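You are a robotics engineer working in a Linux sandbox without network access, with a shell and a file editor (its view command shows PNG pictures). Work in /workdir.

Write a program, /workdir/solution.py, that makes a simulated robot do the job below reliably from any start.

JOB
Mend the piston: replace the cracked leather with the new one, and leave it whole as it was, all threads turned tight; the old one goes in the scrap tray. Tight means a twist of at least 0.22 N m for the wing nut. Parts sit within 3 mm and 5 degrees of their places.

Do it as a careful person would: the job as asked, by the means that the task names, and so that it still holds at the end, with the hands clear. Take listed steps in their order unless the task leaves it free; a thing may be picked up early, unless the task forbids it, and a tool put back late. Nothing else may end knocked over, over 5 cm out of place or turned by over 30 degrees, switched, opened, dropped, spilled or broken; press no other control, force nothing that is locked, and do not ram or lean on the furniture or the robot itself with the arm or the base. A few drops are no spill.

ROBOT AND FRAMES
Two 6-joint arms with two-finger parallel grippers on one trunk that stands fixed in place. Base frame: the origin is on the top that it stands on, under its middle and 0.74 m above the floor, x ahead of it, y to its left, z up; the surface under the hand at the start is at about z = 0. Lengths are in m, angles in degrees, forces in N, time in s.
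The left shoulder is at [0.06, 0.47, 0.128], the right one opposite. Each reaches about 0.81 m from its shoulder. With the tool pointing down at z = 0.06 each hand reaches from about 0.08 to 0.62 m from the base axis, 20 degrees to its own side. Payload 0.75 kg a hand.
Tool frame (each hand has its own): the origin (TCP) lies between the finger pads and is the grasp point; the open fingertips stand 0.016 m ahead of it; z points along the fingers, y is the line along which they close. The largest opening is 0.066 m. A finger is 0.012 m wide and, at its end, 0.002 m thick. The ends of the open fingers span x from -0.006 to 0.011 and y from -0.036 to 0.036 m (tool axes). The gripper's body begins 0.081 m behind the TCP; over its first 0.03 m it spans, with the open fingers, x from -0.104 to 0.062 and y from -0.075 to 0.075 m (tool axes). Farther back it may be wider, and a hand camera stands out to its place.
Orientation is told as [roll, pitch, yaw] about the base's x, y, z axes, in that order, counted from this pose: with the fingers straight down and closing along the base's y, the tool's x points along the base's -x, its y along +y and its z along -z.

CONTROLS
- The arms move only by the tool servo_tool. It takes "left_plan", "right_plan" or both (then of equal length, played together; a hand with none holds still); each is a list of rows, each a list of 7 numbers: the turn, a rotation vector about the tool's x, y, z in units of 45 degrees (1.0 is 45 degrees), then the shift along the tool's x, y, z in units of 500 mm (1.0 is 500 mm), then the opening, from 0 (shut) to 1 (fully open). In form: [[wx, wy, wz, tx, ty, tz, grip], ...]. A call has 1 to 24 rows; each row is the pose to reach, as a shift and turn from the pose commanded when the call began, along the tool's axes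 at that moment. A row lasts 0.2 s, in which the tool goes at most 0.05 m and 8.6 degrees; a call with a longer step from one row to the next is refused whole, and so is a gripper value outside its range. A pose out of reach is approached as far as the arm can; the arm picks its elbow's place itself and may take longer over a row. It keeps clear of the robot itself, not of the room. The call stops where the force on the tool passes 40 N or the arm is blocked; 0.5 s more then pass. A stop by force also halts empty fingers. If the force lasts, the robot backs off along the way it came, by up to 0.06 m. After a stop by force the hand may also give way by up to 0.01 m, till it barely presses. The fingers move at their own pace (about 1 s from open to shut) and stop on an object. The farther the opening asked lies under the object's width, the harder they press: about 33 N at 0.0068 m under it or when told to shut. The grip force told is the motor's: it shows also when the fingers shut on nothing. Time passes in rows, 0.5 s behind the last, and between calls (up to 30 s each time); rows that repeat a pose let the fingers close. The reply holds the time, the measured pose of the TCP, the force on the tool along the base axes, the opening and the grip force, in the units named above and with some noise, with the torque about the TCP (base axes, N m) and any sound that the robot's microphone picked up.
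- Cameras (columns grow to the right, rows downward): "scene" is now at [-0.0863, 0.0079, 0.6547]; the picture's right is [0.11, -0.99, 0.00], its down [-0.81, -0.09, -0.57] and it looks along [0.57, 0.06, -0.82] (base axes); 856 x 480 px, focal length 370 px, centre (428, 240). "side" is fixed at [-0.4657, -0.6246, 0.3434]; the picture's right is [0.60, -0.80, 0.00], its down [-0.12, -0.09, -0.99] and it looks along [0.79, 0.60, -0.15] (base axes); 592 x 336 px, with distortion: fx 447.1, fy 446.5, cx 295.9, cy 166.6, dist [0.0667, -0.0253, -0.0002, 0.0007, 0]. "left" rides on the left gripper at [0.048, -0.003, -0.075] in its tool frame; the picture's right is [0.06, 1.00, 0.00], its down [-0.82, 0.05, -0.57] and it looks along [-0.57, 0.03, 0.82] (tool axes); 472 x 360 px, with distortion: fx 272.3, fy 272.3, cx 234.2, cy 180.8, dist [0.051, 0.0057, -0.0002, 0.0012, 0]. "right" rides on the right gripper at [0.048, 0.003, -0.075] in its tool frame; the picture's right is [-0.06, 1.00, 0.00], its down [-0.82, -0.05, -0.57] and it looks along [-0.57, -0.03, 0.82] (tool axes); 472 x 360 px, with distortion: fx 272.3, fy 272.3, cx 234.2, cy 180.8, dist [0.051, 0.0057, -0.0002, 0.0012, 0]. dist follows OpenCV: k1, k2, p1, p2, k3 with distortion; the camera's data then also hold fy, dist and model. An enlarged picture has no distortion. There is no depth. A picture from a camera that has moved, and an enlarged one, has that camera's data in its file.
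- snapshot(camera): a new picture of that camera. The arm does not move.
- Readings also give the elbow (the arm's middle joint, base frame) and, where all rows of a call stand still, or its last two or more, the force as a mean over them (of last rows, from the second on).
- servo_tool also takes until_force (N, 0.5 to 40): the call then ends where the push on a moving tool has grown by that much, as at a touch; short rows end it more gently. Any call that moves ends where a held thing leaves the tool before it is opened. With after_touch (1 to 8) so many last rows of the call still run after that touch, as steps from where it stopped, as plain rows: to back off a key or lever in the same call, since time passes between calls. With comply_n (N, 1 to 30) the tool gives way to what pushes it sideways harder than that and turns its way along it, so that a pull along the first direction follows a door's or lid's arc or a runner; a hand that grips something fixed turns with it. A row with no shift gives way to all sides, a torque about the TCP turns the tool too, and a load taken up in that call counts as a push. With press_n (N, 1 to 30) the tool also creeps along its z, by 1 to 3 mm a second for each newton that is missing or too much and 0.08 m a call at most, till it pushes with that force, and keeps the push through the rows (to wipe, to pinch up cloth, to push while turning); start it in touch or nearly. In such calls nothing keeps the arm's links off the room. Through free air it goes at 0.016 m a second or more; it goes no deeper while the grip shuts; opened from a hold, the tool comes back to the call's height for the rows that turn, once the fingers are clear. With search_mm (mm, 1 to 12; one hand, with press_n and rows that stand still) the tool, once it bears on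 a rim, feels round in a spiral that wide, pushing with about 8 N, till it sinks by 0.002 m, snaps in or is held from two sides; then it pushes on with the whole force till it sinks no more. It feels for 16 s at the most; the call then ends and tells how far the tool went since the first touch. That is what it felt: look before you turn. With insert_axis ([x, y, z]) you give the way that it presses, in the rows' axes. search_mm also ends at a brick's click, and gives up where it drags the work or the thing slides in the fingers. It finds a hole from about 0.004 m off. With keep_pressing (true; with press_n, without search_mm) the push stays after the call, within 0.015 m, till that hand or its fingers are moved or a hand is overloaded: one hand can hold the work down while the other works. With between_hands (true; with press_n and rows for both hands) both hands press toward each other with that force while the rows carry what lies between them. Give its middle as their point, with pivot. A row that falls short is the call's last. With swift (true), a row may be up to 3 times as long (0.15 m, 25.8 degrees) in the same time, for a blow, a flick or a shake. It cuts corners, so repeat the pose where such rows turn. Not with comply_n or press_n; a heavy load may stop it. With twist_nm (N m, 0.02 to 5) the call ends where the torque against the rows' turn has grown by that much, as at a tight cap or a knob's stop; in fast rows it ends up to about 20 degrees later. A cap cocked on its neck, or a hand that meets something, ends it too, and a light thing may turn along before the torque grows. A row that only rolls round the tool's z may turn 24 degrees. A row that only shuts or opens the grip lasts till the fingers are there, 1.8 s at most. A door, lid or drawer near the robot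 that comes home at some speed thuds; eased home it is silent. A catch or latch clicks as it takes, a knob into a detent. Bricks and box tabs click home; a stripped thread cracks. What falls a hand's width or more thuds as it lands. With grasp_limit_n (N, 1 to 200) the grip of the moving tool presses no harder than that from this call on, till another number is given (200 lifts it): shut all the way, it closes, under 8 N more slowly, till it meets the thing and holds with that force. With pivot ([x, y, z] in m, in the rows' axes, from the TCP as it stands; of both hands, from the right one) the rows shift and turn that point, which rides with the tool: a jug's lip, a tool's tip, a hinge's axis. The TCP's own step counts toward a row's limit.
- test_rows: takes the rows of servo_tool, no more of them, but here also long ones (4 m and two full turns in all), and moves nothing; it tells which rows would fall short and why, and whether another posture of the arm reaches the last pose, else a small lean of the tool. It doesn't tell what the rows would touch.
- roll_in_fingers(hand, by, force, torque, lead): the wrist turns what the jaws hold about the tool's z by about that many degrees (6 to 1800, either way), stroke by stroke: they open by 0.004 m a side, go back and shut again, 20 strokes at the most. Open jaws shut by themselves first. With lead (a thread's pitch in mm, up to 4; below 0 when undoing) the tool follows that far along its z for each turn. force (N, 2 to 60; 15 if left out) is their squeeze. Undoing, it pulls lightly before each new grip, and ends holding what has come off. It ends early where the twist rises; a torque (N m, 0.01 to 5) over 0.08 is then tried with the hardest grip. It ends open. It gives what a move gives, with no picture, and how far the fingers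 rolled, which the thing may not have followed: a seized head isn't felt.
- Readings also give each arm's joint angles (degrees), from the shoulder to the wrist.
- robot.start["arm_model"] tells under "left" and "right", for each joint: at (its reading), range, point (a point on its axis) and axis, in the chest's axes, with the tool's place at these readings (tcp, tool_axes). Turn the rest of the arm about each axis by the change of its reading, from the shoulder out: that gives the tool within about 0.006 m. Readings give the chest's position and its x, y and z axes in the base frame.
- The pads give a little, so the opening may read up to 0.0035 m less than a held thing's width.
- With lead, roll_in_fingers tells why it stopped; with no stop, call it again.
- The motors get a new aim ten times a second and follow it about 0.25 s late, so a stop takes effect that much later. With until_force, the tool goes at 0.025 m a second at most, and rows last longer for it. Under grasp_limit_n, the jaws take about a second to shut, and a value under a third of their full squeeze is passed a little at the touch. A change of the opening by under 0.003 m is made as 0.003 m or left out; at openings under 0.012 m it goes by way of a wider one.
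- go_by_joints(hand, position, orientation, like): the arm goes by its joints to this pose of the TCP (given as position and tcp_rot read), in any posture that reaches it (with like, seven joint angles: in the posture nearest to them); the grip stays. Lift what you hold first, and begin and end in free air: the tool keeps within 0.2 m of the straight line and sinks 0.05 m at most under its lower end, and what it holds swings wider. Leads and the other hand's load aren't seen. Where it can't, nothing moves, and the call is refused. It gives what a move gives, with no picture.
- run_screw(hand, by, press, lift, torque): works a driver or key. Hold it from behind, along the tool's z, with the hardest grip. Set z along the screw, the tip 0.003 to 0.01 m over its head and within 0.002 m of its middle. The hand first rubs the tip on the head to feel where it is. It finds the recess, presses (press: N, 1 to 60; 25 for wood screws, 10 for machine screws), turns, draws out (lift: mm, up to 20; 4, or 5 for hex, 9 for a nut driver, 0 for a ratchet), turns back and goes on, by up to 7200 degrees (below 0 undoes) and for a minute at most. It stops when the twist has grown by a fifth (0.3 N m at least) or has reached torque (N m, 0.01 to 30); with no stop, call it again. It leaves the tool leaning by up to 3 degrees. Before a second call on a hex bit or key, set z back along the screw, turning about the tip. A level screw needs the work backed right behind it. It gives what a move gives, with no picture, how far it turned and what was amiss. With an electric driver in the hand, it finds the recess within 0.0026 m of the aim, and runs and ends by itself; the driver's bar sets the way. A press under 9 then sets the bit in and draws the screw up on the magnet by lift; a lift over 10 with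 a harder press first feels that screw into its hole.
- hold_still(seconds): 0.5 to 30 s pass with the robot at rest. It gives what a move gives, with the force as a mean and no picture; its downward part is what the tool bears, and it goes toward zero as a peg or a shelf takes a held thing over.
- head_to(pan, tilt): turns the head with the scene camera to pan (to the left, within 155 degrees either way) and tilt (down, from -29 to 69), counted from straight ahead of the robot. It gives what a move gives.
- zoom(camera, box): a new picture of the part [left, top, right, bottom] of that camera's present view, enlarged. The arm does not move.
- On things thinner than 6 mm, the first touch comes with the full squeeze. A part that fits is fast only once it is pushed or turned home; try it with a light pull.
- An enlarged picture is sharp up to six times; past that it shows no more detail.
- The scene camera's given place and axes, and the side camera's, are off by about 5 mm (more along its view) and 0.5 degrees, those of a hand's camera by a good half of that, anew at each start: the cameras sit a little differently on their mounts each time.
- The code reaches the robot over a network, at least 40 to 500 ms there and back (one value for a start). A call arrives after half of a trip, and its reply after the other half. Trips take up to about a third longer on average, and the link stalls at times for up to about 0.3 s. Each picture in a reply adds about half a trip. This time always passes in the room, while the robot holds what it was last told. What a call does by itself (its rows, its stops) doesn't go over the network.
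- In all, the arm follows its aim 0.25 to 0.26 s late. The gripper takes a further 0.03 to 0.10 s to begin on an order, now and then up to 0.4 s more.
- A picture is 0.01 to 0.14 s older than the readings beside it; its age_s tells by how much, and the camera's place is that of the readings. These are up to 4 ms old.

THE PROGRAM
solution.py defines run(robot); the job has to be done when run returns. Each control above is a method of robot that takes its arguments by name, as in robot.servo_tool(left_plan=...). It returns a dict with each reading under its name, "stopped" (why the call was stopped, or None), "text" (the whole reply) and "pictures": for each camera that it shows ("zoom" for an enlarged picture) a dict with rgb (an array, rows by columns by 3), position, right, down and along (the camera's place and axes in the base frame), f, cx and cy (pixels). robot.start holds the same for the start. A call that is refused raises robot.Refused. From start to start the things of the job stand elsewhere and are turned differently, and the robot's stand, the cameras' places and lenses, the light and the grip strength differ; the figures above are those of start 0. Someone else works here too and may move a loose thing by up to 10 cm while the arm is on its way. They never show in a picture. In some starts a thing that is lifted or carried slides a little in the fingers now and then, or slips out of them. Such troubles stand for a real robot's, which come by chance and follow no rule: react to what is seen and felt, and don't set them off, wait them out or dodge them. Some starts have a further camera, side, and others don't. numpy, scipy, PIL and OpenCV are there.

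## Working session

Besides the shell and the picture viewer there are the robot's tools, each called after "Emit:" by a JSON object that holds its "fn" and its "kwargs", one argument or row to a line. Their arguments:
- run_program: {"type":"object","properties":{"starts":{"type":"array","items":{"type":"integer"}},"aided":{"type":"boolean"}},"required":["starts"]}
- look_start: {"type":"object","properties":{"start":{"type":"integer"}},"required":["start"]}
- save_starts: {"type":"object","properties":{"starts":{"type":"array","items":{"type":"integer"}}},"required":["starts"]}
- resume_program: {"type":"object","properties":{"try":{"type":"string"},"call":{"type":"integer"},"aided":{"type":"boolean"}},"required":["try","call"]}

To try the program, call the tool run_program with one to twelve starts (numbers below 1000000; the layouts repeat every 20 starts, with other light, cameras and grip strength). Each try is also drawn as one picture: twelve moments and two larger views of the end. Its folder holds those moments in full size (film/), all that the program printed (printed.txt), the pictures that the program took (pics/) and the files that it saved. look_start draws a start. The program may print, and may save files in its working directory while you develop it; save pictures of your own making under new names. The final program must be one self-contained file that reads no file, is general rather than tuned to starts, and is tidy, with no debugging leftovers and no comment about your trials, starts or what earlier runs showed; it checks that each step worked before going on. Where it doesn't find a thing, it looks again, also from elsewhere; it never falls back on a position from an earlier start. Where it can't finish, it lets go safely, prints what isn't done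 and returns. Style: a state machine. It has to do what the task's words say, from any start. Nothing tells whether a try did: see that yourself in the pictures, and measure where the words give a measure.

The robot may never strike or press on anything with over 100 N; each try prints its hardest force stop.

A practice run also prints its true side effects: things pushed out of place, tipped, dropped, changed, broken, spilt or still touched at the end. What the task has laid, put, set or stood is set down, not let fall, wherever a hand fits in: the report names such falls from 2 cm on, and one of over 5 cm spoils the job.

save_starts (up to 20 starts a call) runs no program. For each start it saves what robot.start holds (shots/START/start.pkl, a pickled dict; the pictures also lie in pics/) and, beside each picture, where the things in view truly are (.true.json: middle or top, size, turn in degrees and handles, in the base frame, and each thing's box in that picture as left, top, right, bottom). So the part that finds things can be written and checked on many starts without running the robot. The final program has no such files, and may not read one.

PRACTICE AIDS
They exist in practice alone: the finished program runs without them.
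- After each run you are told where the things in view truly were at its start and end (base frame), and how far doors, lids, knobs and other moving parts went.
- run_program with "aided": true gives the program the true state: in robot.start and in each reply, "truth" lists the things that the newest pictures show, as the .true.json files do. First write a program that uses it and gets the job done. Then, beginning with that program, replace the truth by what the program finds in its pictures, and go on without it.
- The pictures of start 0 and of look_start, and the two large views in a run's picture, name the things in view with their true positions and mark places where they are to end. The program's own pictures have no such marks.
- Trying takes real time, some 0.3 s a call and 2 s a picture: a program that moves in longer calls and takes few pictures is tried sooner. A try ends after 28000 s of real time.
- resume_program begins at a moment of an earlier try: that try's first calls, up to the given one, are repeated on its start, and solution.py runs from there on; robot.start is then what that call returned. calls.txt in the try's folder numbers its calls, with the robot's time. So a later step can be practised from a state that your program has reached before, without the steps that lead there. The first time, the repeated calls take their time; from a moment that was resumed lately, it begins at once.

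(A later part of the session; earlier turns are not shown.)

```bash
cd /workdir/dev; cat p5_bench.py p3_things.py
```

```text
from p4_see import *


# ---------------------------------------------------------------- the bench

HOVER = 0.045           # how far over a grasp the hand waits and looks
FREE_ROOM = 0.022       # a clearance that leaves nothing to wish for
OVER_ROD = 0.17         # the hand's height for looking at the piston


class Obstacle:
    """A box with rounded corners, or a cylinder, that reaches from below up to `top`."""

    def __init__(self, pose, top, radius=0.0, half=(0.0, 0.0)):
        self.pose, self.top, self.radius, self.half = pose, top, radius, np.array(half)

    def distance(self, points):
        local = self.pose.into(points)
        beside = np.linalg.norm(np.maximum(np.abs(local[..., :2]) - self.half, 0), axis=-1) - self.radius
        above = local[..., 2] - self.top
        return np.where((beside > 0) & (above > 0), np.hypot(beside, above), np.maximum(beside, above))


class Stance:
    """A pose of the hand at a part, with the width that it grips and its opening around that."""

    def __init__(self, hand, span, opening, cost):
        self.hand, self.span, self.opening, self.cost = hand, span, opening, cost
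        self.merit = None


def hull(arm, gap):
    """Points on the outside of the hand and of its load, in the tool's frame."""
    points = [(x, y, z) for x in np.linspace(-104, 62, 15) for y in np.linspace(-75, 75, 14) for z in (-81, -111)]
    points += [tuple(point[:3]) for z in np.linspace(-150, arm.wrist[2] / MM - 40, 4) for point in circle([0, 0, z], 55, 12)]
    points += [corner for side in (-1, 1) for back in range(0, 61, 10) for corner in finger(side, gap / MM)(back)]
    points = np.array(points) * MM
    if arm.load:
        rings = [circle([0, 0, z], radius, 12)[:, :3] for z in (0, arm.load.height) for radius in (arm.load.radius, 6 * MM)]
        points = np.vstack([points, arm.held.out(np.vstack(rings))])
    return points


def table_grid(step, near=0.05, far=0.56, side=0.45):
    return [upright([x, y, 0]) for x in np.arange(near, far, step) for y in np.arange(-side, side + step / 2, step)]


class Bench:
    """Where things are, and where a hand can go among them."""

    def __init__(self, shoulders):
        self.old = Part("cracked leather", CUP, 62, 28, 18, 4, 55, 5, 66, OVERTURNED_CUP)
        self.new = Part("new leather", CUP, 62, 28, 18, 4, 55, 5, 66)
        self.spreader = Part("spreader", SPREADER, 66, 22, 26, 26, 25.3, 15.5, 38)
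        self.weight = Part("weight", WEIGHT, 92, 20, 14, 14, 39.2, 3, 60, WEIGHT)
        self.nut = Part("wing nut", NUT, 106, 27, 28, 16, 23.2, 3.5, 66)
        self.mended = [self.new, self.spreader, self.weight, self.nut]
        self.parts = [self.old] + self.mended
        self.stack = [self.old, self.spreader, self.weight, self.nut]
        self.nut_height = self.nut.seat
        self.piston = self.tray = self.leaflet = None
        self.mishaps = []       # the hands' poses when something went wrong
        self.robot = [Obstacle(upright([x, 0, 0]), top, radius)
                      for x, top, radius in ((0, 0.075, 0.05), (0, 0.14, 0.035), (-0.03, 0.25, 0.03))]
        self.robot += [Obstacle(upright([*shoulder[:2], 0]), top, radius)
                       for shoulder in shoulders for top, radius in ((0.02, 0.12), (0.085, 0.072), (0.17, 0.05))]

    def on_rod(self, z):
        return self.piston.moved(z * UP)

    def stacked(self, stack=None, nut_height=None):
        """The stack's shapes with their poses on the piston; the nut counts by its hub."""
        return [(HUB, upright((nut_height or self.nut_height) * UP)) if part is self.nut else (part.shape, upright(part.seat * UP))
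                for part in (self.stack if stack is None else stack)]

    def screens(self, but):
        """What may hide this part from a camera."""
        return piston_members(self.piston, self.stacked()) + [(part.shape, part.pose) for part in self.parts if part.pose and part is not but]

    def enter(self, part, pose):
        """Notes where a lost part has turned up, which may be on the rod."""
        part.seen_at(pose)
        if not part.pose.tumbled and norm((part.pose.p - self.piston.p)[:2]) < 0.008 and all(part.seat > under.seat for under in self.stack):
            part.pose = None
            self.stack.append(part)

    def in_tray(self, pose):
        return pose is not None and np.all(np.abs(self.tray.into(pose.p)) < [0.065, 0.05, 0.012])

    def astray(self):
        """The topmost of the parts that have tumbled or lie where they must not, or None."""
        parts = [part for part in self.parts if part.pose and
                 (part is not self.old if self.in_tray(part.pose) else part.pose.tumbled or part.pose.p[2] > 0.01)]
        return max(parts, key=lambda part: part.middle[2], default=None)

    def obstacles(self, but=None):
        things = list(self.robot)
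        if self.piston:
            things += [Obstacle(self.piston, 0.031, half=(0.04, 0.06)), Obstacle(self.piston, 0.062, 0.024),
                       Obstacle(self.piston, ROD_TIP, 0.006)]
            things += [Obstacle(self.piston, part.seat + part.height + 0.01 * (part is self.nut), part.radius) for part in self.stack]
        if self.tray:
            things += [Obstacle(self.tray * Pose([*at, 0]), 0.025, half=half) for side in (-1, 1)
                       for at, half in (((side * 0.067, 0), (0.003, 0.055)), ((0, side * 0.052), (0.07, 0.003)))]
        if self.leaflet:
            things.append(Obstacle(self.leaflet * Pose([0.095, 0, 0.131], turn([0, -LEAFLET_SLOPE, 0])), 0.005, half=(0.165, 0.215)))
        return things + [Obstacle(upright(part.middle), part.radius if part.pose.tumbled else part.height / 2, part.radius)
                         for part in self.parts if part.pose and part is not but]

    def clearance(self, points, but=None):
        """The least distance to any obstacle, taken over the points' last axis."""
        return np.min([thing.distance(points).min(-1) for thing in self.obstacles(but)], axis=0)

    def best_of(self, arm, groups, but, least=2 * MM):
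        """The best stance that the hand can come down to, or None. Later groups cost more."""
        best = None
        for group in groups:
            if best and best.merit > FREE_ROOM - 0.004 - group[0].cost:
                break
            points = hull(arm, group[0].opening)
            for stance in group:
                hand, above, roll = stance.hand, stance.hand.moved(HOVER * UP), abs(arm.roll_at(stance.hand))
                if min(arm.spare(hand), arm.spare(above)) < 0 or roll > 155 * DEG:
                    continue
                clear = self.clearance(np.vstack([hand.towards(above, share).out(points) for share in (0, 0.5, 1)]), but)
                errors = [hand.error_to(pose) for pose in self.mishaps]
                failures = sum(norm(error[:3]) < 0.07 and norm(error[3:]) < 8 * DEG for error in errors)
                stance.merit = min(clear, FREE_ROOM) - 0.0015 * roll ** 2 - stance.cost - 0.003 * failures ** 2
                if clear > least and not (best and best.merit > stance.merit) and arm.can_take(hand) and arm.can_take(above):
                    best = stance
        return best

    def stance_to_take(self, arm, part, at, plain=False):
        """How to take a part: straight from above if it can be done, else leaning or in a narrower way."""
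        if at.tumbled:
            return self.stance_to_right(arm, part, at)
        ways = [(np.arange(0, 360, 15), part.width, 0.0)]
        if part is self.nut:
            ways = [((-90, 90), part.width, 0.0), ((0, 180), 0.053, 0.012), ((-115, -65, 65, 115), part.width, 0.014)]
        groups = [[Stance(part.grasp(at, at.yaw + yaw * DEG, side * lean * DEG), span, min(OPEN, span + room),
                          cost + 0.002 * (room < 0.02) + (0.006 + 0.0003 * lean) * (lean > 0)) for yaw in yaws for side in {1, -1 if lean else 1}]
                  for yaws, span, cost in ways for room in (0.026, 0.009) for lean in (0, 10, 18, 26, 34)]
        groups.sort(key=lambda group: group[0].cost)
        return self.best_of(arm, groups[:1] if plain else groups, part)

    def stance_to_right(self, arm, part, at):
        """How to take a tumbled part so that it can be set down as nearly upright as may be, or at least in the open."""
        skin, stances = at.out(part.shape.skin), []
        for yaw, lean, height, depth in product(np.arange(0, 360, 15) * DEG, np.arange(-35, 46, 10) * DEG,
                                                np.arange(3 * MM, part.height, 3 * MM), (7 * MM, 12 * MM)):
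            pinch = pointing_down(at.out(height * UP), np.arctan2(at.R[1, 2], at.R[0, 2]) + yaw, lean)
            room = pinch.p[2] - skin[:, 2].min() - MM - 5.5 * MM * np.sin(abs(lean))
            hand = pinch * Pose([-2.5 * MM, 0, min(depth, room / np.cos(lean)) - TIP])
            points = hand.into(skin)
            low, high = sides = pinched(points, -1.5 * MM)
            if high - low > 0.013 and abs(sides.mean()) < 2 * MM and np.abs(pinched(points, 2.5 * MM) - sides).sum() < 1.5 * MM:
                held = hand.inverse() * at
                skew = abs(held.R[1, 2]) * np.hypot(*held.R[::2, 2])
                cost = 0.025 * norm(tilt_left(held)) + 0.06 * skew + 0.003 * abs(lean) + 0.1 * (part.height - height + depth)
                width = 2 * np.abs(points[points[:, 2] < TIP + 3 * MM, 1]).max()
                stances += [Stance(hand, high - low - MM, min(OPEN, width + room), cost + 0.002 * (room < 0.01)) for room in (0.02, 0.008)]
        return self.best_of(arm, [[stance] for stance in sorted(stances, key=lambda stance: stance.cost)], part, 0.0)

    def stance_to_put(self, arm, places):
        opening, hand = min(OPEN, arm.span + 0.016), arm.footing.inverse()
        groups = [[Stance(at * hand, arm.span, opening, 0.002 * i) for at in turned(place, 15, 360)] for i, place in enumerate(places)]
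        return self.best_of(arm, groups, arm.load)

    def free_spot(self, arm, taker):
        """The hand's pose for setting its load down where the taker can pick it up again."""
        part, spots = arm.load, table_grid(0.015, near=0.09, far=0.5, side=0.42)
        centres = np.array([spot.p for spot in spots])
        room = self.clearance(centres[:, None] + 0.012 * UP, part) - part.radius
        room[np.all(np.abs(self.tray.into(centres)[:, :2]) < [0.07, 0.055], axis=1)] = 0
        aside = centres - self.piston.p
        sight_line = np.r_[self.piston.p[:2] + [0.09, 0], 0]
        behind = (aside @ sight_line > 0) & (np.abs(np.cross(aside, sight_line)[:, 2]) < 0.06 * norm(sight_line))
        reaches = np.array([np.linalg.norm((centres - one.shoulder)[:, :2], axis=1) for one in (arm, taker)])
        between_arms = np.maximum(0.16 - np.abs(centres[:, 1]), 0) * (arm is taker)
        cost = (0.5 * np.linalg.norm(aside, axis=1) + 3 * np.maximum(0.055 - room, 0) + 0.05 * behind + 0.4 * between_arms
                + 2 * np.maximum(reaches - 0.53, 0).sum(0) + 2 * np.maximum(0.27 - reaches, 0).sum(0))
        usable, options = np.flatnonzero((room > 0.015) & (reaches.max(0) < 0.69)), []
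        for index in usable[np.argsort(cost[usable])][:120]:
            put = self.stance_to_put(arm, [spots[index]])
            take = put and self.stance_to_take(taker, part, upright(centres[index], (put.hand * arm.footing).yaw), plain=part is not self.old)
            if take:
                options.append((4 * (put.merit + take.merit) - cost[index], put.hand))
                if len(options) == 10 or min(put.merit, take.merit) > 0.8 * FREE_ROOM:
                    break
        if not options:
            raise Trouble(f"there is no free place for the {part.name}")
        return max(options, key=lambda option: option[0])[1]

    def travel(self, arm, goal, but=None):
        """Takes the hand to the goal, no higher than it has to go to keep clear of things."""
        start, points = arm.pose, hull(arm, arm.gap)
        roll = arm.sense * arm.q[5] + wrap(arm.roll_at(start) - arm.sense * arm.q[5])
        swing = arm.roll_at(goal) - roll + wrap(arm.bearing(goal.out(arm.wrist)) - arm.bearing(start.out(arm.wrist)))
        length = norm((goal.p - start.p)[:2])
        shares = np.linspace(0, 1, int(max(length / 0.025, abs(swing) / (7 * DEG))) + 2)
        way = [pointing_down(start.p + share * (goal.p - start.p), start.yaw + share * swing) for share in shares]
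        way, shares = [start] + way + [goal], np.r_[0, shares, 1]
        heights = []
        for pose in way:
            options = [arm.within_reach(pose.at_height(z)) for z in np.arange(pose.p[2], max(0.22, pose.p[2] + MM), 0.008)]
            clear = self.clearance(np.array([option.out(points) for option in options]), but)
            heights.append(options[np.argmax(np.minimum(clear, 0.014))].p[2])
        fall = np.abs(shares[:, None] - shares) * length
        heights = np.max(np.array(heights) - 1.2 * np.maximum(fall - 0.026, 0), axis=1)
        arm.move(*[arm.within_reach(pose.at_height(z)) for pose, z in zip(way, heights)], goal)
from p2_shapes import *


# ---------------------------------------------------------------- the things of the job
# Shapes are in millimetres, upright, with their origin under their middle.

def wing(side):
    corners = [(11, 3), (23.8, 10.4), (26.9, 24.1), (20, 27.8), (10.4, 15.5)]
    return Slab([(-3, side * r, z) for r, z in corners], [(3, side * r, z) for r, z in corners],
                drawn=[(s + i, s + i + 1) for s in (0, 5) for i in range(4)] + [(1, 6), (2, 7), (3, 8)])


def finger(side, gap):
    def section(back):
        far, near = -2.1 - 0.36 * back, 8.05 + 0.17 * back
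        inner, outer = gap / 2 + 0.1 * back, gap / 2 + 1.3 + 0.54 * back
        return [(x, side * y, 16 - back) for x, y in ((far, inner), (near, inner), (near, outer), (far, outer))]
    return section


def fingers(gap):
    return Shape([Slab(finger(side, gap / MM)(0), finger(side, gap / MM)(45), drawn=[]) for side in (-1, 1)])


def pinched(points, margin):
    """From where to where, across the hand, the fingers would meet these points, were they larger by the margin."""
    x, back = points[:, 0] / MM, (TIP - points[:, 2]) / MM
    (far, _, _), (near, _, _) = finger(1, 0)(back)[:2]
    met = np.min([back, x - far, near - x], axis=0) > -margin / MM
    return np.percentile(points[met, 1], [0, 100]) if met.any() else np.zeros(2)


def fingertip_edges(side, gap):
    tip, back = finger(side, gap / MM)(0), finger(side, gap / MM)(14)
    edges = np.vstack([segment(tip[0], tip[1], 0.5), segment(tip[0], back[0], 0.8), segment(tip[2], back[2], 0.8)])
    return edges * [MM, MM, MM, 1, 1, 1]


def rectangle(x, y, z):
    return [(-x, -y, z), (x, -y, z), (x, y, z), (-x, y, z)]


def rounded(x, y, z, radius):
    arcs = [(corner, (180 + 90 * i + step) * DEG) for i, corner in enumerate(rectangle(x - radius, y - radius, z)) for step in (0, 30, 60, 90)]
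    return [np.add(corner, [radius * np.cos(angle), radius * np.sin(angle), 0]) for corner, angle in arcs]


def loop(corners, spacing):
    return [segment(a, b, spacing) for a, b in zip(corners, corners[1:] + corners[:1])]


SOFT = "soft"
SCREWS = [circle([x, y, 31], 4.08, 20) for x, y, _ in rectangle(28, 48, 0)]
BLOCK_TOP = Slab(rectangle(39.3, 59.3, 29.1), rectangle(39.3, 59.3, 0), drawn=[(0, 1), (1, 2), (2, 3), (3, 0)], spacing=6)
BLOCK = Shape([BLOCK_TOP], SCREWS)
ROD = Shape([Lathe([(0, 30), (11, 30, SOFT), (11, 46, SOFT), (20, 54, SOFT), (24, 54), (24, 62), (6, 62, SOFT),
                    (6, 116, SOFT), (3.8, 120), (0, 120)], 2.0)])
ROD_END = Shape([Lathe([(0, 116), (6, 116), (3.8, 120), (0, 120)], 0.5)])
CUP_PROFILE = [(6.7, 0), (24, 0, SOFT), (27.8, 4), (28, 17.4), (27.5, 18, SOFT), (26.3, 18), (24.3, 6), (22.5, 4, SOFT), (6.7, 4)]
CUP = Shape([Lathe(CUP_PROFILE)])
OVERTURNED_CUP = Shape([Lathe([(r, 18 - z, *rest) for r, z, *rest in CUP_PROFILE[::-1]])])
SPREADER = Shape([Lathe([(6.6, 0), (21.2, 0, SOFT), (22, 0.8), (22, 4.2), (21.2, 5), (13, 5), (13, 25.2), (12.2, 26), (6.6, 26)])])
WEIGHT = Shape([Lathe([(6.6, 0), (19.2, 0, SOFT), (20, 0.8), (20, 13.2), (19.2, 14), (6.6, 14)])])
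HUB = Shape([Lathe([(6.25, 0), (11.7, 0, SOFT), (12.5, 0.8), (12.5, 15.2), (11.7, 16), (6.25, 16)], 1.2)])
NUT = Shape(HUB.solids + [wing(-1), wing(1)])
TRAY_RIM, TRAY_FOOT = rounded(69.7, 54.7, 24.6, 9), rounded(69.7, 54.7, 3, 9)
TRAY = Shape([Slab(TRAY_RIM, TRAY_FOOT, drawn=[])], loop(TRAY_RIM, 3) + loop(TRAY_FOOT, 3) + loop(rounded(67.2, 52.2, 24.6, 6.5), 6))
LEAFLET_SLOPE = 54 * DEG
LEAFLET = Shape([], [segment(*ends, 12) for ends in (((0, -210, 0), (0, 210, 0)), ((0, -210, 0), (190, -210, 262)),
                                                     ((0, 210, 0), (190, 210, 262)), ((190, -210, 262), (190, 210, 262)))])

ROD_TIP = 0.120         # the rod's top
THREAD_FOOT = 0.094     # where the thread begins to stand out from the shank
THREAD_TOP = 0.116      # the nut's underside where it leaves the thread
NUT_HEIGHTS = (0.106, 0.1093, 0.1127, 0.116)
PITCH = 1.75 * MM
TIGHT = 0.55            # N m as read at the wrist: the twist asked for, with room for friction and noise
TRAY_FLOOR = 0.004


class Part:
    """A loose part of the piston. Measures are given in millimetres.

    seat: its underside's height on the rod; bore: its hole's length; width: what the fingers close on;
    grip: the fingertips' height over its underside; opening: the jaws' opening beside the rod;
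    overturned: its shape the other way up, if it serves as well like that.
    """

    def __init__(self, name, shape, seat, radius, height, bore, width, grip, opening, overturned=None):
        self.name, self.shape, self.overturned = name, shape, overturned
        self.seat, self.radius, self.height, self.bore, self.width, self.grip, self.opening = (
            np.array([seat, radius, height, bore, width, grip, opening]) * MM)
        self.pose = None        # where it stands, while it is neither on the rod nor in a hand
        self.last = None        # where it was last seen or held

    @property
    def middle(self):
        return self.pose.out(self.shape.middle)

    @property
    def top(self):
        return self.pose.out(self.shape.skin)[:, 2].max()

    def seen_at(self, pose):
        if self.overturned and pose.R[2, 2] < -0.1:
            self.shape, self.overturned = self.overturned, self.shape
            pose = pose * Pose(self.height * UP, turn([np.pi, 0, 0]))
        self.pose, self.last = pose if pose.tumbled else upright(pose.p, pose.yaw), pose.p

    def grasp(self, at, yaw, lean=0.0):
        """The hand's pose for taking the part where it stands."""
        pinch = at.p + (self.grip + 6 * MM + 8 * MM * np.sin(abs(lean))) * UP
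        return pointing_down(pinch, yaw, lean) * Pose([0, 0, 6 * MM - TIP])
```

```bash
cd /workdir/dev; cat p2_shapes.py; cat build.py
```

```text
from p1_arm import *


# ---------------------------------------------------------------- shapes

def circle(centre, radius, count):
    """Points along a level circle, each with the edge's direction."""
    angle = (np.arange(count) + 0.5) * 2 * np.pi / count
    cos, sin, zero = np.cos(angle), np.sin(angle), np.zeros(count)
    return np.hstack([centre + radius * np.c_[cos, sin, zero], np.c_[-sin, cos, zero]])


def segment(a, b, spacing=1.5):
    """Points along a straight edge, each with the edge's direction."""
    a, b = np.array(a, float), np.array(b, float)
    count = max(1, round(norm(b - a) / spacing))
    return np.hstack([a + (np.arange(count)[:, None] + 0.5) / count * (b - a), np.tile((b - a) / norm(b - a), (count, 1))])


class Lathe:
    """An upright round solid from its profile of (radius, height) in millimetres.

    A corner with a third entry makes no clear edge in a picture.
    """

    def __init__(self, profile, spacing=1.5):
        corners = np.array([corner[:2] for corner in profile], float)
        self.spacing = spacing
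        self.circles = [circle([0, 0, corner[1]], corner[0], max(16, round(2 * np.pi * corner[0] / spacing)))
                        for corner in profile if len(corner) == 2 and corner[0] > 0]
        self.walls = [(a[0], a[1], b[1]) for a, b in zip(corners, corners[1:]) if a[0] == b[0] and b[1] > a[1]]
        self.section = np.zeros((1300, 320), np.uint8)
        cv2.fillPoly(self.section, [np.round(corners * 10 + [0, 10]).astype(np.int32)], 1)
        self.section = cv2.erode(self.section, np.ones((3, 3), np.uint8)).astype(bool)

    def edges(self, eye):
        bearing, lines = np.arctan2(eye[1], eye[0]), []
        for radius, low, high in self.walls:
            half = np.arccos(min(1.0, radius / max(norm(eye[:2]), 1e-6)))
            for angle in (bearing - half, bearing + half):
                foot = radius * np.array([np.cos(angle), np.sin(angle)])
                lines.append(segment([*foot, low], [*foot, high], self.spacing))
        return self.circles + lines

    def holds(self, p):
        rows = np.clip(p[..., 2] * 10 + 10.5, 0, self.section.shape[0] - 1).astype(int)
        columns = np.minimum(np.hypot(p[..., 0], p[..., 1]) * 10 + 0.5, self.section.shape[1] - 1).astype(int)
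        return self.section[rows, columns]


class Slab:
    """A convex solid between two matching rings of corners, in millimetres."""

    def __init__(self, face, back, drawn=None, spacing=1.5):
        face, back = np.array(face, float), np.array(back, float)
        count = len(face)
        corners = np.vstack([face, back])
        sides = [(i, (i + 1) % count, count + i) for i in range(count)] + [(0, 1, 2), (count, count + 1, count + 2)]
        normals = np.array([np.cross(corners[b] - corners[a], corners[c] - corners[a]) for a, b, c in sides])
        anchors = corners[[side[0] for side in sides]]
        normals *= (np.sign(np.sum((anchors - corners.mean(0)) * normals, 1)) / np.linalg.norm(normals, axis=1))[:, None]
        self.normals, self.depths = normals, np.sum(anchors * normals, 1)
        if drawn is None:
            drawn = [(s + i, s + (i + 1) % count) for s in (0, count) for i in range(count)] + [(i, count + i) for i in range(count)]
        self.lines = [segment(corners[a], corners[b], spacing) for a, b in drawn]

    def edges(self, eye):
        return self.lines

    def holds(self, p):
        return np.all(p @ self.normals.T < self.depths - 0.1, axis=-1)


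class Raised:
    """A solid, lifted by so many millimetres."""

    def __init__(self, solid, height):
        self.solid, self.lift = solid, height * UP

    def edges(self, eye):
        return [edge + np.r_[self.lift, 0, 0, 0] for edge in self.solid.edges(eye - self.lift)]

    def holds(self, p):
        return self.solid.holds(p - self.lift)


class Shape:
    """A thing made of solids, and of marks drawn on them. Its methods work in metres."""

    def __init__(self, solids, marks=()):
        self.solids, self.marks = solids, list(marks)

    @cached_property
    def skin(self):
        """Points all over a loose part."""
        grid = np.moveaxis(np.mgrid[-28.8:29:1.2, -28.8:29:1.2, -0.9:30:1.2], 0, -1)
        inside = np.any([solid.holds(grid) for solid in self.solids], axis=0)
        return grid[inside & ~ndimage.binary_erosion(inside)] * MM

    @cached_property
    def middle(self):
        return (self.skin.min(0) + self.skin.max(0)) / 2

    def hides(self, points, eye):
        way = eye - points
        way /= np.linalg.norm(way, axis=1)[:, None]
        along = np.r_[np.arange(0.4, 12, 0.5), np.arange(12, 170, 1.2)]
        probes = points[:, None] / MM + along[:, None] * way[:, None]
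        before_eye = along < np.linalg.norm(eye - points, axis=1)[:, None] / MM
        hidden = np.zeros(len(points), bool)
        for solid in self.solids:
            hidden |= (solid.holds(probes) & before_eye).any(1)
        return hidden

    def outline(self, pose, eye, others=()):
        """The edges that show from the eye, in the shape's frame: rows of point and direction."""
        own_eye = pose.into(eye)
        edges = np.vstack([edge for solid in self.solids for edge in solid.edges(own_eye / MM)] + self.marks)
        edges[:, :3] *= MM
        edges = edges[~self.hides(edges[:, :3], own_eye)]
        for shape, at in others:
            edges = edges[~shape.hides(at.into(pose.out(edges[:, :3])), at.into(eye))]
        return edges


def placed(edges, pose):
    return np.hstack([pose.out(edges[:, :3]), edges[:, 3:] @ pose.R.T])


# ---------------------------------------------------------------- pictures

def evenly(normals):
    """Weights for edges that give each direction its say, so that a few straight lines do not pass for a shape."""
    doubled = (normals @ [1, 1j]) ** 2
    weights = 1.01 - (doubled * doubled.mean().conj()).real
    return weights / weights.sum()


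class View:
    """An undistorted picture with its camera's pose, and the matching of edges in it."""

    def __init__(self, picture, pose):
        self.rgb, self.f, self.pose = picture["rgb"], picture["f"], pose
        self.centre = np.array([picture["cx"], picture["cy"]]) - 0.5
        self.size = np.array(self.rgb.shape[1::-1])
        self.tensors, self.fields = {}, {}
        self.hand, self.screens = None, []

    def pixels(self, points):
        local = self.pose.into(points)
        return local[..., :2] / local[..., 2:] * self.f + self.centre

    def on_level(self, pixels, z):
        pixels = np.asarray(pixels, float)
        rays = np.concatenate([(pixels - self.centre) / self.f, np.ones_like(pixels[..., :1])], -1) @ self.pose.R.T
        return self.pose.p + rays * ((z - self.pose.p[2]) / rays[..., 2:])

    def scale(self, point):
        """Pixels per metre at this point."""
        return self.f / self.pose.into(point)[2]

    def shows(self, pixels, margin=3):
        return np.all((pixels > margin) & (pixels < self.size - 1 - margin), axis=-1)

    def drawn(self, edges):
        """Where edges lie in the picture, and their normals there."""
        pixels = self.pixels(edges[..., :3])
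        along = self.pixels(edges[..., :3] + 1e-4 * edges[..., 3:]) - pixels
        along /= np.linalg.norm(along, axis=-1, keepdims=True) + 1e-12
        return pixels, along[..., ::-1] * [-1, 1]

    def tensor(self, blur):
        """Per pixel: the gradient's strength squared, and its direction as a doubled angle."""
        if blur not in self.tensors:
            image = cv2.GaussianBlur(np.log(self.rgb.astype(np.float32) + 20), (0, 0), blur)
            gx, gy = (cv2.Sobel(image, cv2.CV_32F, *order) * (blur / 8) for order in ((1, 0), (0, 1)))
            self.tensors[blur] = np.dstack([(gx * gx + gy * gy).sum(2), (gx * gx - gy * gy).sum(2), (2 * gx * gy).sum(2)])
        return self.tensors[blur]

    def agreement(self, edges, span, blur=2.0):
        """How well the picture bears out the edges, for each shift of up to `span` pixels."""
        pixels, normals = self.drawn(edges)
        if (blur, span) not in self.fields:
            power, cos, sin = np.moveaxis(self.tensor(blur), -1, 0)
            self.fields = {(blur, span): [np.pad(part / (power + 0.03 ** 2), 2 * span) for part in (cos, sin)]}
        cos, sin = self.fields[blur, span]
        total = np.zeros((2 * span + 1,) * 2, np.float32)
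        near = self.shows(pixels, -span + 1)
        doubled = (normals @ [1, 1j]) ** 2 * evenly(normals)
        for (u, v), way in zip(np.round(pixels[near]).astype(int) + span, doubled[near].astype(np.complex64)):
            window = np.s_[v:v + 2 * span + 1, u:u + 2 * span + 1]
            total += cos[window] * way.real + sin[window] * way.imag
        return total

    def best_shift(self, edges, span, blur=2.0):
        total = self.agreement(edges, span, blur)
        v, u = np.unravel_index(total.argmax(), total.shape)
        return float(total[v, u]), np.array([u, v]) - span

    def best_shear(self, edges, shares, span, lead):
        """The shift, of up to `span` pixels beyond `lead`, that agrees best when each edge takes its share of it."""
        pixels, normals = self.drawn(edges)
        shifts = np.mgrid[-span:span + 1, -span:span + 1].reshape(2, -1).T
        probes = (pixels + lead + shifts[:, None] * shares).astype(np.float32)
        power, cos, sin = np.moveaxis(cv2.remap(self.tensor(1.5), probes[..., 0], probes[..., 1], cv2.INTER_LINEAR), -1, 0)
        a, b = normals.T
        return shifts[np.argmax(np.sum((cos * (a * a - b * b) + sin * 2 * a * b) / (power + 0.03 ** 2), 1))]

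    def nearest_edges(self, pixels, normals, span):
        """For each pixel, the distance along its normal to the likeliest edge, and whether there is one."""
        steps = np.arange(-span - 0.5, span + 0.51, 0.5)
        probes = (pixels[:, None] + steps[:, None] * normals[:, None]).astype(np.float32)
        power, cos, sin = np.moveaxis(cv2.remap(self.tensor(1.0), probes[..., 0], probes[..., 1], cv2.INTER_LINEAR), -1, 0)
        a, b = normals[:, :1], normals[:, 1:]
        across = 0.5 * (power + cos * (a * a - b * b) + sin * 2 * a * b)
        height = np.sqrt(np.maximum(across, 0))
        left, middle, right = height[:, :-2], height[:, 1:-1], height[:, 2:]
        peak = (middle >= left) & (middle > right) & (middle > 0.018) & (across > 0.85 * power)[:, 1:-1]
        merit = peak * np.minimum(middle, 0.12) ** 0.5 * np.exp(-(steps[1:-1] / span) ** 2)
        rows, best = np.arange(len(pixels)), merit.argmax(1)
        bend = np.minimum(left - 2 * middle + right, -1e-9)[rows, best]
        distance = steps[best + 1] + 0.25 * np.clip((left - right)[rows, best] / bend, -1, 1)
        return distance, (merit.max(1) > 0) & self.shows(pixels)

    def fit(self, edges_at, start, spread, spans=(6, 4, 3, 2, 2), lead=0.0):
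        """Fits the parameters of `edges_at` to the picture; they are expected within `spread` of zero.

        `lead` shifts the first search in the picture. Gives the parameters and, for each
        edge point in view, whether the picture bears it out.
        """
        x, spread = np.array(start, float), np.array(spread, float)
        for span in spans:
            pixels, normals = self.drawn(edges_at(x))
            distance, found = self.nearest_edges(pixels + lead, normals, span)
            target = pixels + lead + distance[:, None] * normals
            lead = 0.0
            for _ in range(4):
                pixels = self.pixels(edges_at(x)[:, :3])
                miss = np.sum((target - pixels) * normals, 1)
                slopes = np.transpose([np.sum((self.pixels(edges_at(x + 0.01 * d)[:, :3]) - pixels) * normals, 1) / 0.01
                                       for d in np.diag(spread)])
                scale = max(span / 4, 1.5 * np.median(np.abs(miss[found])) if found.any() else 0)
                weighted = slopes.T * (found / (1 + (miss / scale) ** 2) / 2.0 ** 2)
                x += spread * np.linalg.solve(weighted @ slopes + np.eye(len(x)), weighted @ miss - x / spread)
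        pixels, normals = self.drawn(edges_at(x))
        distance, found = self.nearest_edges(pixels, normals, 2)
        return x, (found & (np.abs(distance) < 1.5))[self.shows(pixels)]
import re,sys,glob
parts=sorted(glob.glob('/workdir/dev/p[1-9]_*.py'))
head=open('/workdir/dev/head.txt').read()
s=head+'\n\n'.join(re.sub(r'^from p\d_\w+ import \*\n+','',open(p).read()).rstrip()+'\n' for p in parts)
if len(sys.argv)>1: s+='\n\n'+open('/workdir/dev/tail.py').read()
if len(sys.argv)>2: s=s.replace('REPLAY=None',f'REPLAY=({sys.argv[2]!r},{sys.argv[3]})')
import os
if os.environ.get('DROPS'): s=s.replace('DROPS=None','DROPS='+os.environ['DROPS'])
open('/workdir/solution.py','w').write(s); print(len(s.splitlines()),'lines')
```

```bash
cd /workdir/dev; cat p1_arm.py
```

```text
from functools import cached_property
from itertools import product

import cv2
import numpy as np
from scipy import ndimage
from scipy.spatial.transform import Rotation

MM = 0.001
DEG = np.pi / 180
UP = np.array([0.0, 0.0, 1.0])
DOWN = np.diag([-1.0, 1.0, -1.0])       # tool axes with the fingers straight down
JOINTS = [0, 1, 3, 4, 5, 6]             # the listed joints that move
OPEN = 0.066                            # widest opening
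TIP = 0.016                             # the fingertips' lead on the TCP
LEANS = (-38 * DEG, 50 * DEG)           # how far a hand can lean before its body meets the table
CANT = 15 * DEG                         # and how far to either finger's side


class Trouble(Exception):
    """A step did not work; the state machine decides what follows."""


# ---------------------------------------------------------------- geometry

def turn(vector):
    return Rotation.from_rotvec(vector).as_matrix()


def turn_of(matrix):
    return Rotation.from_matrix(matrix).as_rotvec()


def norm(vector):
    return float(np.linalg.norm(vector))


def wrap(angle, period=2 * np.pi):
    return (angle + period / 2) % period - period / 2


class Pose:
    """A rigid placement: position p and axes R (as columns)."""

    def __init__(self, p=(0, 0, 0), R=None):
        self.p = np.array(p, float)
        self.R = np.eye(3) if R is None else np.array(R, float)

    def __mul__(self, other):
        return Pose(self.p + self.R @ other.p, self.R @ other.R)

    def inverse(self):
        return Pose(-self.R.T @ self.p, self.R.T)

    def out(self, points):
        return np.asarray(points) @ self.R.T + self.p

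    def into(self, points):
        return (np.asarray(points) - self.p) @ self.R

    def moved(self, shift=(0, 0, 0), rotation=(0, 0, 0)):
        return Pose(self.p + shift, turn(rotation) @ self.R)

    def at_height(self, z):
        return Pose([self.p[0], self.p[1], z], self.R)

    def towards(self, other, share):
        return self.moved(share * (other.p - self.p), share * turn_of(other.R @ self.R.T))

    def error_to(self, other):
        return np.r_[other.p - self.p, turn_of(other.R @ self.R.T)]

    @property
    def yaw(self):
        return float(np.arctan2(-self.R[0, 1], self.R[1, 1]))

    @property
    def lean(self):
        """The angle of the z axis to the vertical, whichever way it points."""
        return float(np.arccos(min(1.0, abs(self.R[2, 2]))))

    @property
    def tumbled(self):
        return self.R[2, 2] < np.cos(7 * DEG)


def upright(p, yaw=0.0):
    return Pose(p, turn(yaw * UP))


def pointing_down(p, yaw=0.0, lean=0.0):
    """A hand's pose; `lean` tips the fingers away from the hand's camera."""
    return Pose(p, turn(yaw * UP) @ turn([0, -lean, 0]) @ DOWN)


def tilt_left(held):
    """The turn that a part held like this still lacks when the hand leans all it can to bring it upright."""
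    x, y, z = axis = held.R[:, 2]
    lean, cant = np.clip(np.arctan2(-x, -z), *LEANS), np.clip(np.arctan2(y, np.hypot(x, z)), -CANT, CANT)
    up = turn([0, lean, 0]) @ turn([cant, 0, 0]) @ -UP
    hinge = np.cross(axis, up)
    return hinge * np.arctan2(norm(hinge), axis @ up) / max(norm(hinge), 1e-9)


def camera_pose(picture):
    axes = np.transpose([picture["right"], picture["down"], picture["along"]])
    return Pose(picture["position"], Rotation.from_matrix(axes).as_matrix())


# ---------------------------------------------------------------- arms

def eased(path):
    """The steps of a joint path, made ever shorter towards its end so that the arm does not overshoot."""
    steps, left = [], 0.0
    for end, start in zip(path[::-1], path[-2::-1]):
        length, share = max(np.abs((end - start)[:3]).max(), 1e-6), 0.0
        while share < 0.95:
            steps.append(end + share * (start - end))
            share += (0.4 * DEG + 0.45 * (left + share * length)) / length
        left += length
    return steps[::-1]


class Arm:
    """One arm, moved in bench coordinates.

    Two things stand between a command and the true fingertips. Friction leaves each
    joint short of its aim, so every path leads the joints by as much; `bias` and `drag`
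    follow the middle and the width of that band. The readings are off by `offset` (per joint),
    `shift` and `jaw` (on the wrist), which are learnt from the hand camera's view of the piston.
    """

    def __init__(self, robot, side):
        self.robot, self.side = robot, side
        model, chest = robot.start["arm_model"][side], np.array(robot.start["chest position"])
        self.zero = np.array(model["at"])[JOINTS] * DEG
        self.limits = np.array(model["range"])[JOINTS] * DEG
        self.points = np.array(model["point"])[JOINTS] + chest
        axes = np.array(model["axis"])[JOINTS]
        self.axes = axes / np.linalg.norm(axes, axis=1)[:, None]
        self.home = Pose(model["tcp"] + chest, Rotation.from_matrix(np.transpose(model["tool_axes"])).as_matrix())
        self.shoulder, self.wrist = self.points[1], self.home.into(self.points[4])
        bent = np.r_[self.zero[:2], 29 * DEG, self.zero[3:]]
        self.stretch = norm(self.forward(bent)[0].out(self.wrist) - self.shoulder)
        self.offset, self.shift, self.jaw = np.zeros(6), np.zeros(3), Pose()
        self.sense = -np.sign(self.axes[0, 2])      # the arms are mirror images
        self.drag = np.ones(6)
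        self.mount = self.read_mount = self.home.inverse() * camera_pose(robot.start["pictures"][side])
        self.calibrated = False
        self.misfit = False     # the load has been tried on the rod in this grip
        self.grip, self.span, self.load, self.held = 1.0, OPEN, None, None
        self.read(robot.start)
        self.start_afresh()

    def start_afresh(self):
        self.aim, self.bias, self.gain = self.q.copy(), np.zeros(6), 0.9

    def read(self, reply):
        self.reply = reply
        self.q = np.array(reply[self.side + "_joint angles"])[JOINTS] * DEG
        self.rounding = np.array(reply[self.side + "_position"]) - self.forward(self.q)[0].p
        self.gap = reply[self.side + "_finger_gap"]
        self.force = np.array(reply[self.side + "_wrist_force"])
        self.torque = np.array(reply[self.side + "_ft_torque"])

    # kinematics

    def forward(self, q):
        """The tool's pose and Jacobian at these joint angles."""
        link, axes, points = Pose(), [], []
        for axis, point, R in zip(self.axes, self.points, turn(self.axes * (q - self.zero)[:, None])):
            axes.append(link.R @ axis)
            points.append(link.out(point))
            link = link * Pose(point - R @ point, R)
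        tool = link * self.home
        return tool, np.vstack([np.cross(axes, tool.p - np.array(points)).T, np.transpose(axes)])

    def true_at(self, q):
        tool, jacobian = self.forward(q + self.offset)
        return tool.moved(self.shift + self.rounding) * self.jaw, jacobian

    @property
    def pose(self):
        return self.true_at(self.q)[0]

    @property
    def footing(self):
        """The ground under the load as it is set down, in the tool's frame."""
        shape, R = self.load.shape, turn(tilt_left(self.held)) @ self.held.R
        middle = self.held.out(shape.middle)
        return Pose(middle + ((self.held.out(shape.skin) - middle) @ R[:, 2]).min() * R[:, 2], R)

    def solve(self, goal, q):
        """Joint angles near q that put the tool at the goal, or None."""
        q = q.copy()
        for _ in range(60):
            tool, jacobian = self.true_at(q)
            error = tool.error_to(goal)
            if np.abs(error).max() < 1e-5:
                return q if np.all((q > self.limits[:, 0] + DEG) & (q < self.limits[:, 1] - DEG)) else None
            step = np.linalg.solve(jacobian.T @ jacobian + 1e-6 * np.eye(6), jacobian.T @ error)
            q += step * min(1.0, 0.4 / np.abs(step).max())
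            q[2] = max(q[2], 16 * DEG, 16 * DEG - self.offset[2])
        return None

    def spare(self, pose):
        """How much farther the arm could stretch from this pose."""
        return self.stretch - norm(pose.out(self.wrist) - self.shoulder - self.shift)

    def within_reach(self, pose):
        """The pose, drawn level towards the shoulder as far as the arm needs."""
        way = pose.out(self.wrist) - self.shoulder - self.shift
        excess = norm(way[:2]) - np.sqrt(self.stretch ** 2 - way[2] ** 2)
        return pose.moved(-max(excess, 0.0) * np.r_[way[:2], 0] / norm(way[:2]))

    def bearing(self, point):
        return float(np.arctan2(*(point - self.shoulder)[1::-1]))

    def roll_at(self, pose):
        """The last joint's angle in this pose, near enough."""
        return wrap(pose.yaw - self.bearing(pose.out(self.wrist)))

    def can_take(self, pose):
        """Whether the arm can take this pose, with some room to its joints' limits."""
        if self.spare(pose) < 0:
            return False
        seed = np.r_[-self.sense * self.bearing(pose.out(self.wrist)), 0.2, 1.6, 0, 1.4, self.sense * self.roll_at(pose)]
        q = self.solve(pose, seed)
        return (q is not None and np.all((q > self.limits[:, 0] + 6 * DEG) & (q < self.limits[:, 1] - 6 * DEG))
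                and abs(q[3]) < 70 * DEG and q[4] > 15 * DEG)

    def correct(self, error):
        """Takes in a seen error of the tool's pose (shift, turn) with the least change to the model."""
        goal = self.pose.moved(error[:3], error[3:])
        spread = np.diag(np.r_[np.full(6, 1.5 * DEG), np.full(3, 10 * MM)] ** 2)
        for _ in range(3):
            tool, jacobian = self.true_at(self.q)
            effect = np.hstack([jacobian, np.eye(6)[:, :3]])
            change = spread @ effect.T @ np.linalg.solve(effect @ spread @ effect.T, tool.error_to(goal))
            self.offset += change[:6]
            self.shift += change[6:]

    # motion

    def command_for(self, q, heading=0.0):
        """The aim that brings the joints to q as they turn this way; with no heading, leaves them slack there."""
        reach = norm((self.forward(q)[0].p - self.shoulder)[:2])
        slack = np.array([0.07, 0.55 + 1.3 * reach, 0.35, 0.1, 0.12, 0.08])
        droop = np.array([0, -4.2 * max(reach - 0.36, 0), 0, 0, 0, 0])
        return q + self.bias + (droop + heading * slack * self.drag) * DEG

    def servo(self, rows, aim, **options):
        plan = [[float(value) for value in row] for row in rows]
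        self.read(self.robot.servo_tool(**{self.side + "_plan": plan}, **options))
        self.aim = aim
        if self.reply["stopped"]:
            self.start_afresh()
        return self.reply["stopped"]

    def send(self, aims):
        """Commands the joint angles one after the other, a row each."""
        poses = [self.forward(self.aim)[0]]
        for aim in aims:
            last, goal = poses[-1], self.forward(aim)[0]
            error = last.error_to(goal)
            count = int(max(norm(error[:3]) / 0.048, norm(error[3:]) / (8.3 * DEG))) + 1
            poses += [last.towards(goal, (i + 1) / count) for i in range(count)]
        for first in range(0, len(poses) - 1, 24):
            steps = [poses[first].inverse() * pose for pose in poses[first + 1:first + 25]]
            if self.servo([[*turn_of(s.R) / (45 * DEG), *s.p / 0.5, self.grip] for s in steps], aims[-1]):
                break
        return self.reply["stopped"]

    def slacken(self):
        self.send([self.command_for(self.q)])

    def follow(self, path, free):
        """Leads the joints along the path and leaves them slack. What a `free` path misses is due to friction."""
        before, at, heading, aims = self.q.copy(), self.q.copy(), np.zeros(6), []
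        for q in path:
            moving = np.abs(q - at) > 0.03 * DEG
            heading = np.where(moving, np.sign(q - at), heading)
            at = np.where(moving, q, at)
            aims.append(self.command_for(q, heading))
        stopped = self.send(aims + [aims[-1], self.command_for(path[-1])])
        if self.load and not self.grips():
            raise Trouble(f"the {self.load.name} has left the {self.side} hand")
        if stopped and free:
            raise Trouble(f"the {self.side} arm was stopped: {stopped}")
        if free:
            miss = np.clip(path[-1] - self.q, -DEG, DEG)
            miss *= (heading != 0) & ((self.q != before) | (heading * miss > 0))
            self.bias += self.gain * miss
            self.drag = np.clip(self.drag + 0.1 * heading * miss / DEG / [0.2, 1.2, 0.35, 0.3, 0.3, 0.3], 0.4, 1.5)
            self.gain = max(0.45, 0.8 * self.gain)

    def move(self, *goals, step=0.03, free=True):
        """Goes in straight lines through the goals."""
        pose, q, path = self.pose, self.q, []
        for goal in goals:
            error = pose.error_to(goal)
            count = int(max(norm(error[:3]) / step, norm(error[3:]) / (7.5 * DEG))) + 1
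            for i in range(count):
                q = self.solve(pose.towards(goal, (i + 1) / count), q)
                if q is None:
                    raise Trouble(f"the {self.side} hand cannot reach {np.round(goal.p, 3)}")
                path.append(q)
            pose = goal
        self.follow(eased([self.q] + path), free)

    def settle(self, goal, across=0.6 * MM, along=1.0 * MM, tries=5):
        """Repeats a short move until the tool is at the goal, and tells whether it is."""
        while True:
            error = self.pose.error_to(goal)
            there = norm(error[:2]) < across and abs(error[2]) < along and norm(error[3:]) < 0.8 * DEG
            if there or tries == 0:
                return there
            self.move(goal)
            tries -= 1

    def press(self, goal, step=0.004):
        """Goes to a goal that may lie beyond a contact, then eases off. Gives the height left over."""
        self.move(goal, step=step, free=False)
        left = self.pose.p[2] - goal.p[2]
        self.slacken()
        return left

    def roll(self, angle, rise=0.0, pace=22 * DEG, rest=0, **options):
        """Turns the wrist alone, anticlockwise from above, while the hand rises by `rise`."""
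        tool, jacobian = self.forward(self.aim)
        aim = self.aim + np.linalg.solve(jacobian, np.r_[-rise * tool.R[:, 2], 0, 0, 0])
        aim[5] += self.sense * angle
        count = max(1, int(np.ceil(abs(angle) / pace)))
        shares = np.minimum(np.arange(1, count + rest + 1) / count, 1)
        return self.servo([[0, 0, -s * angle / (45 * DEG), 0, 0, -s * rise / 0.5, self.grip] for s in shares], aim, **options)

    def jaws(self, opening):
        self.grip = float(np.clip(opening / OPEN, 0, 1))
        self.servo([[0, 0, 0, 0, 0, 0, self.grip]], self.aim)

    def grips(self):
        """Whether the jaws are shut on something as wide as expected."""
        return self.grip == 0 and abs(self.gap - self.span) < 3.5 * MM

    def release(self, opening=OPEN):
        self.load = None
        self.jaws(opening)
```

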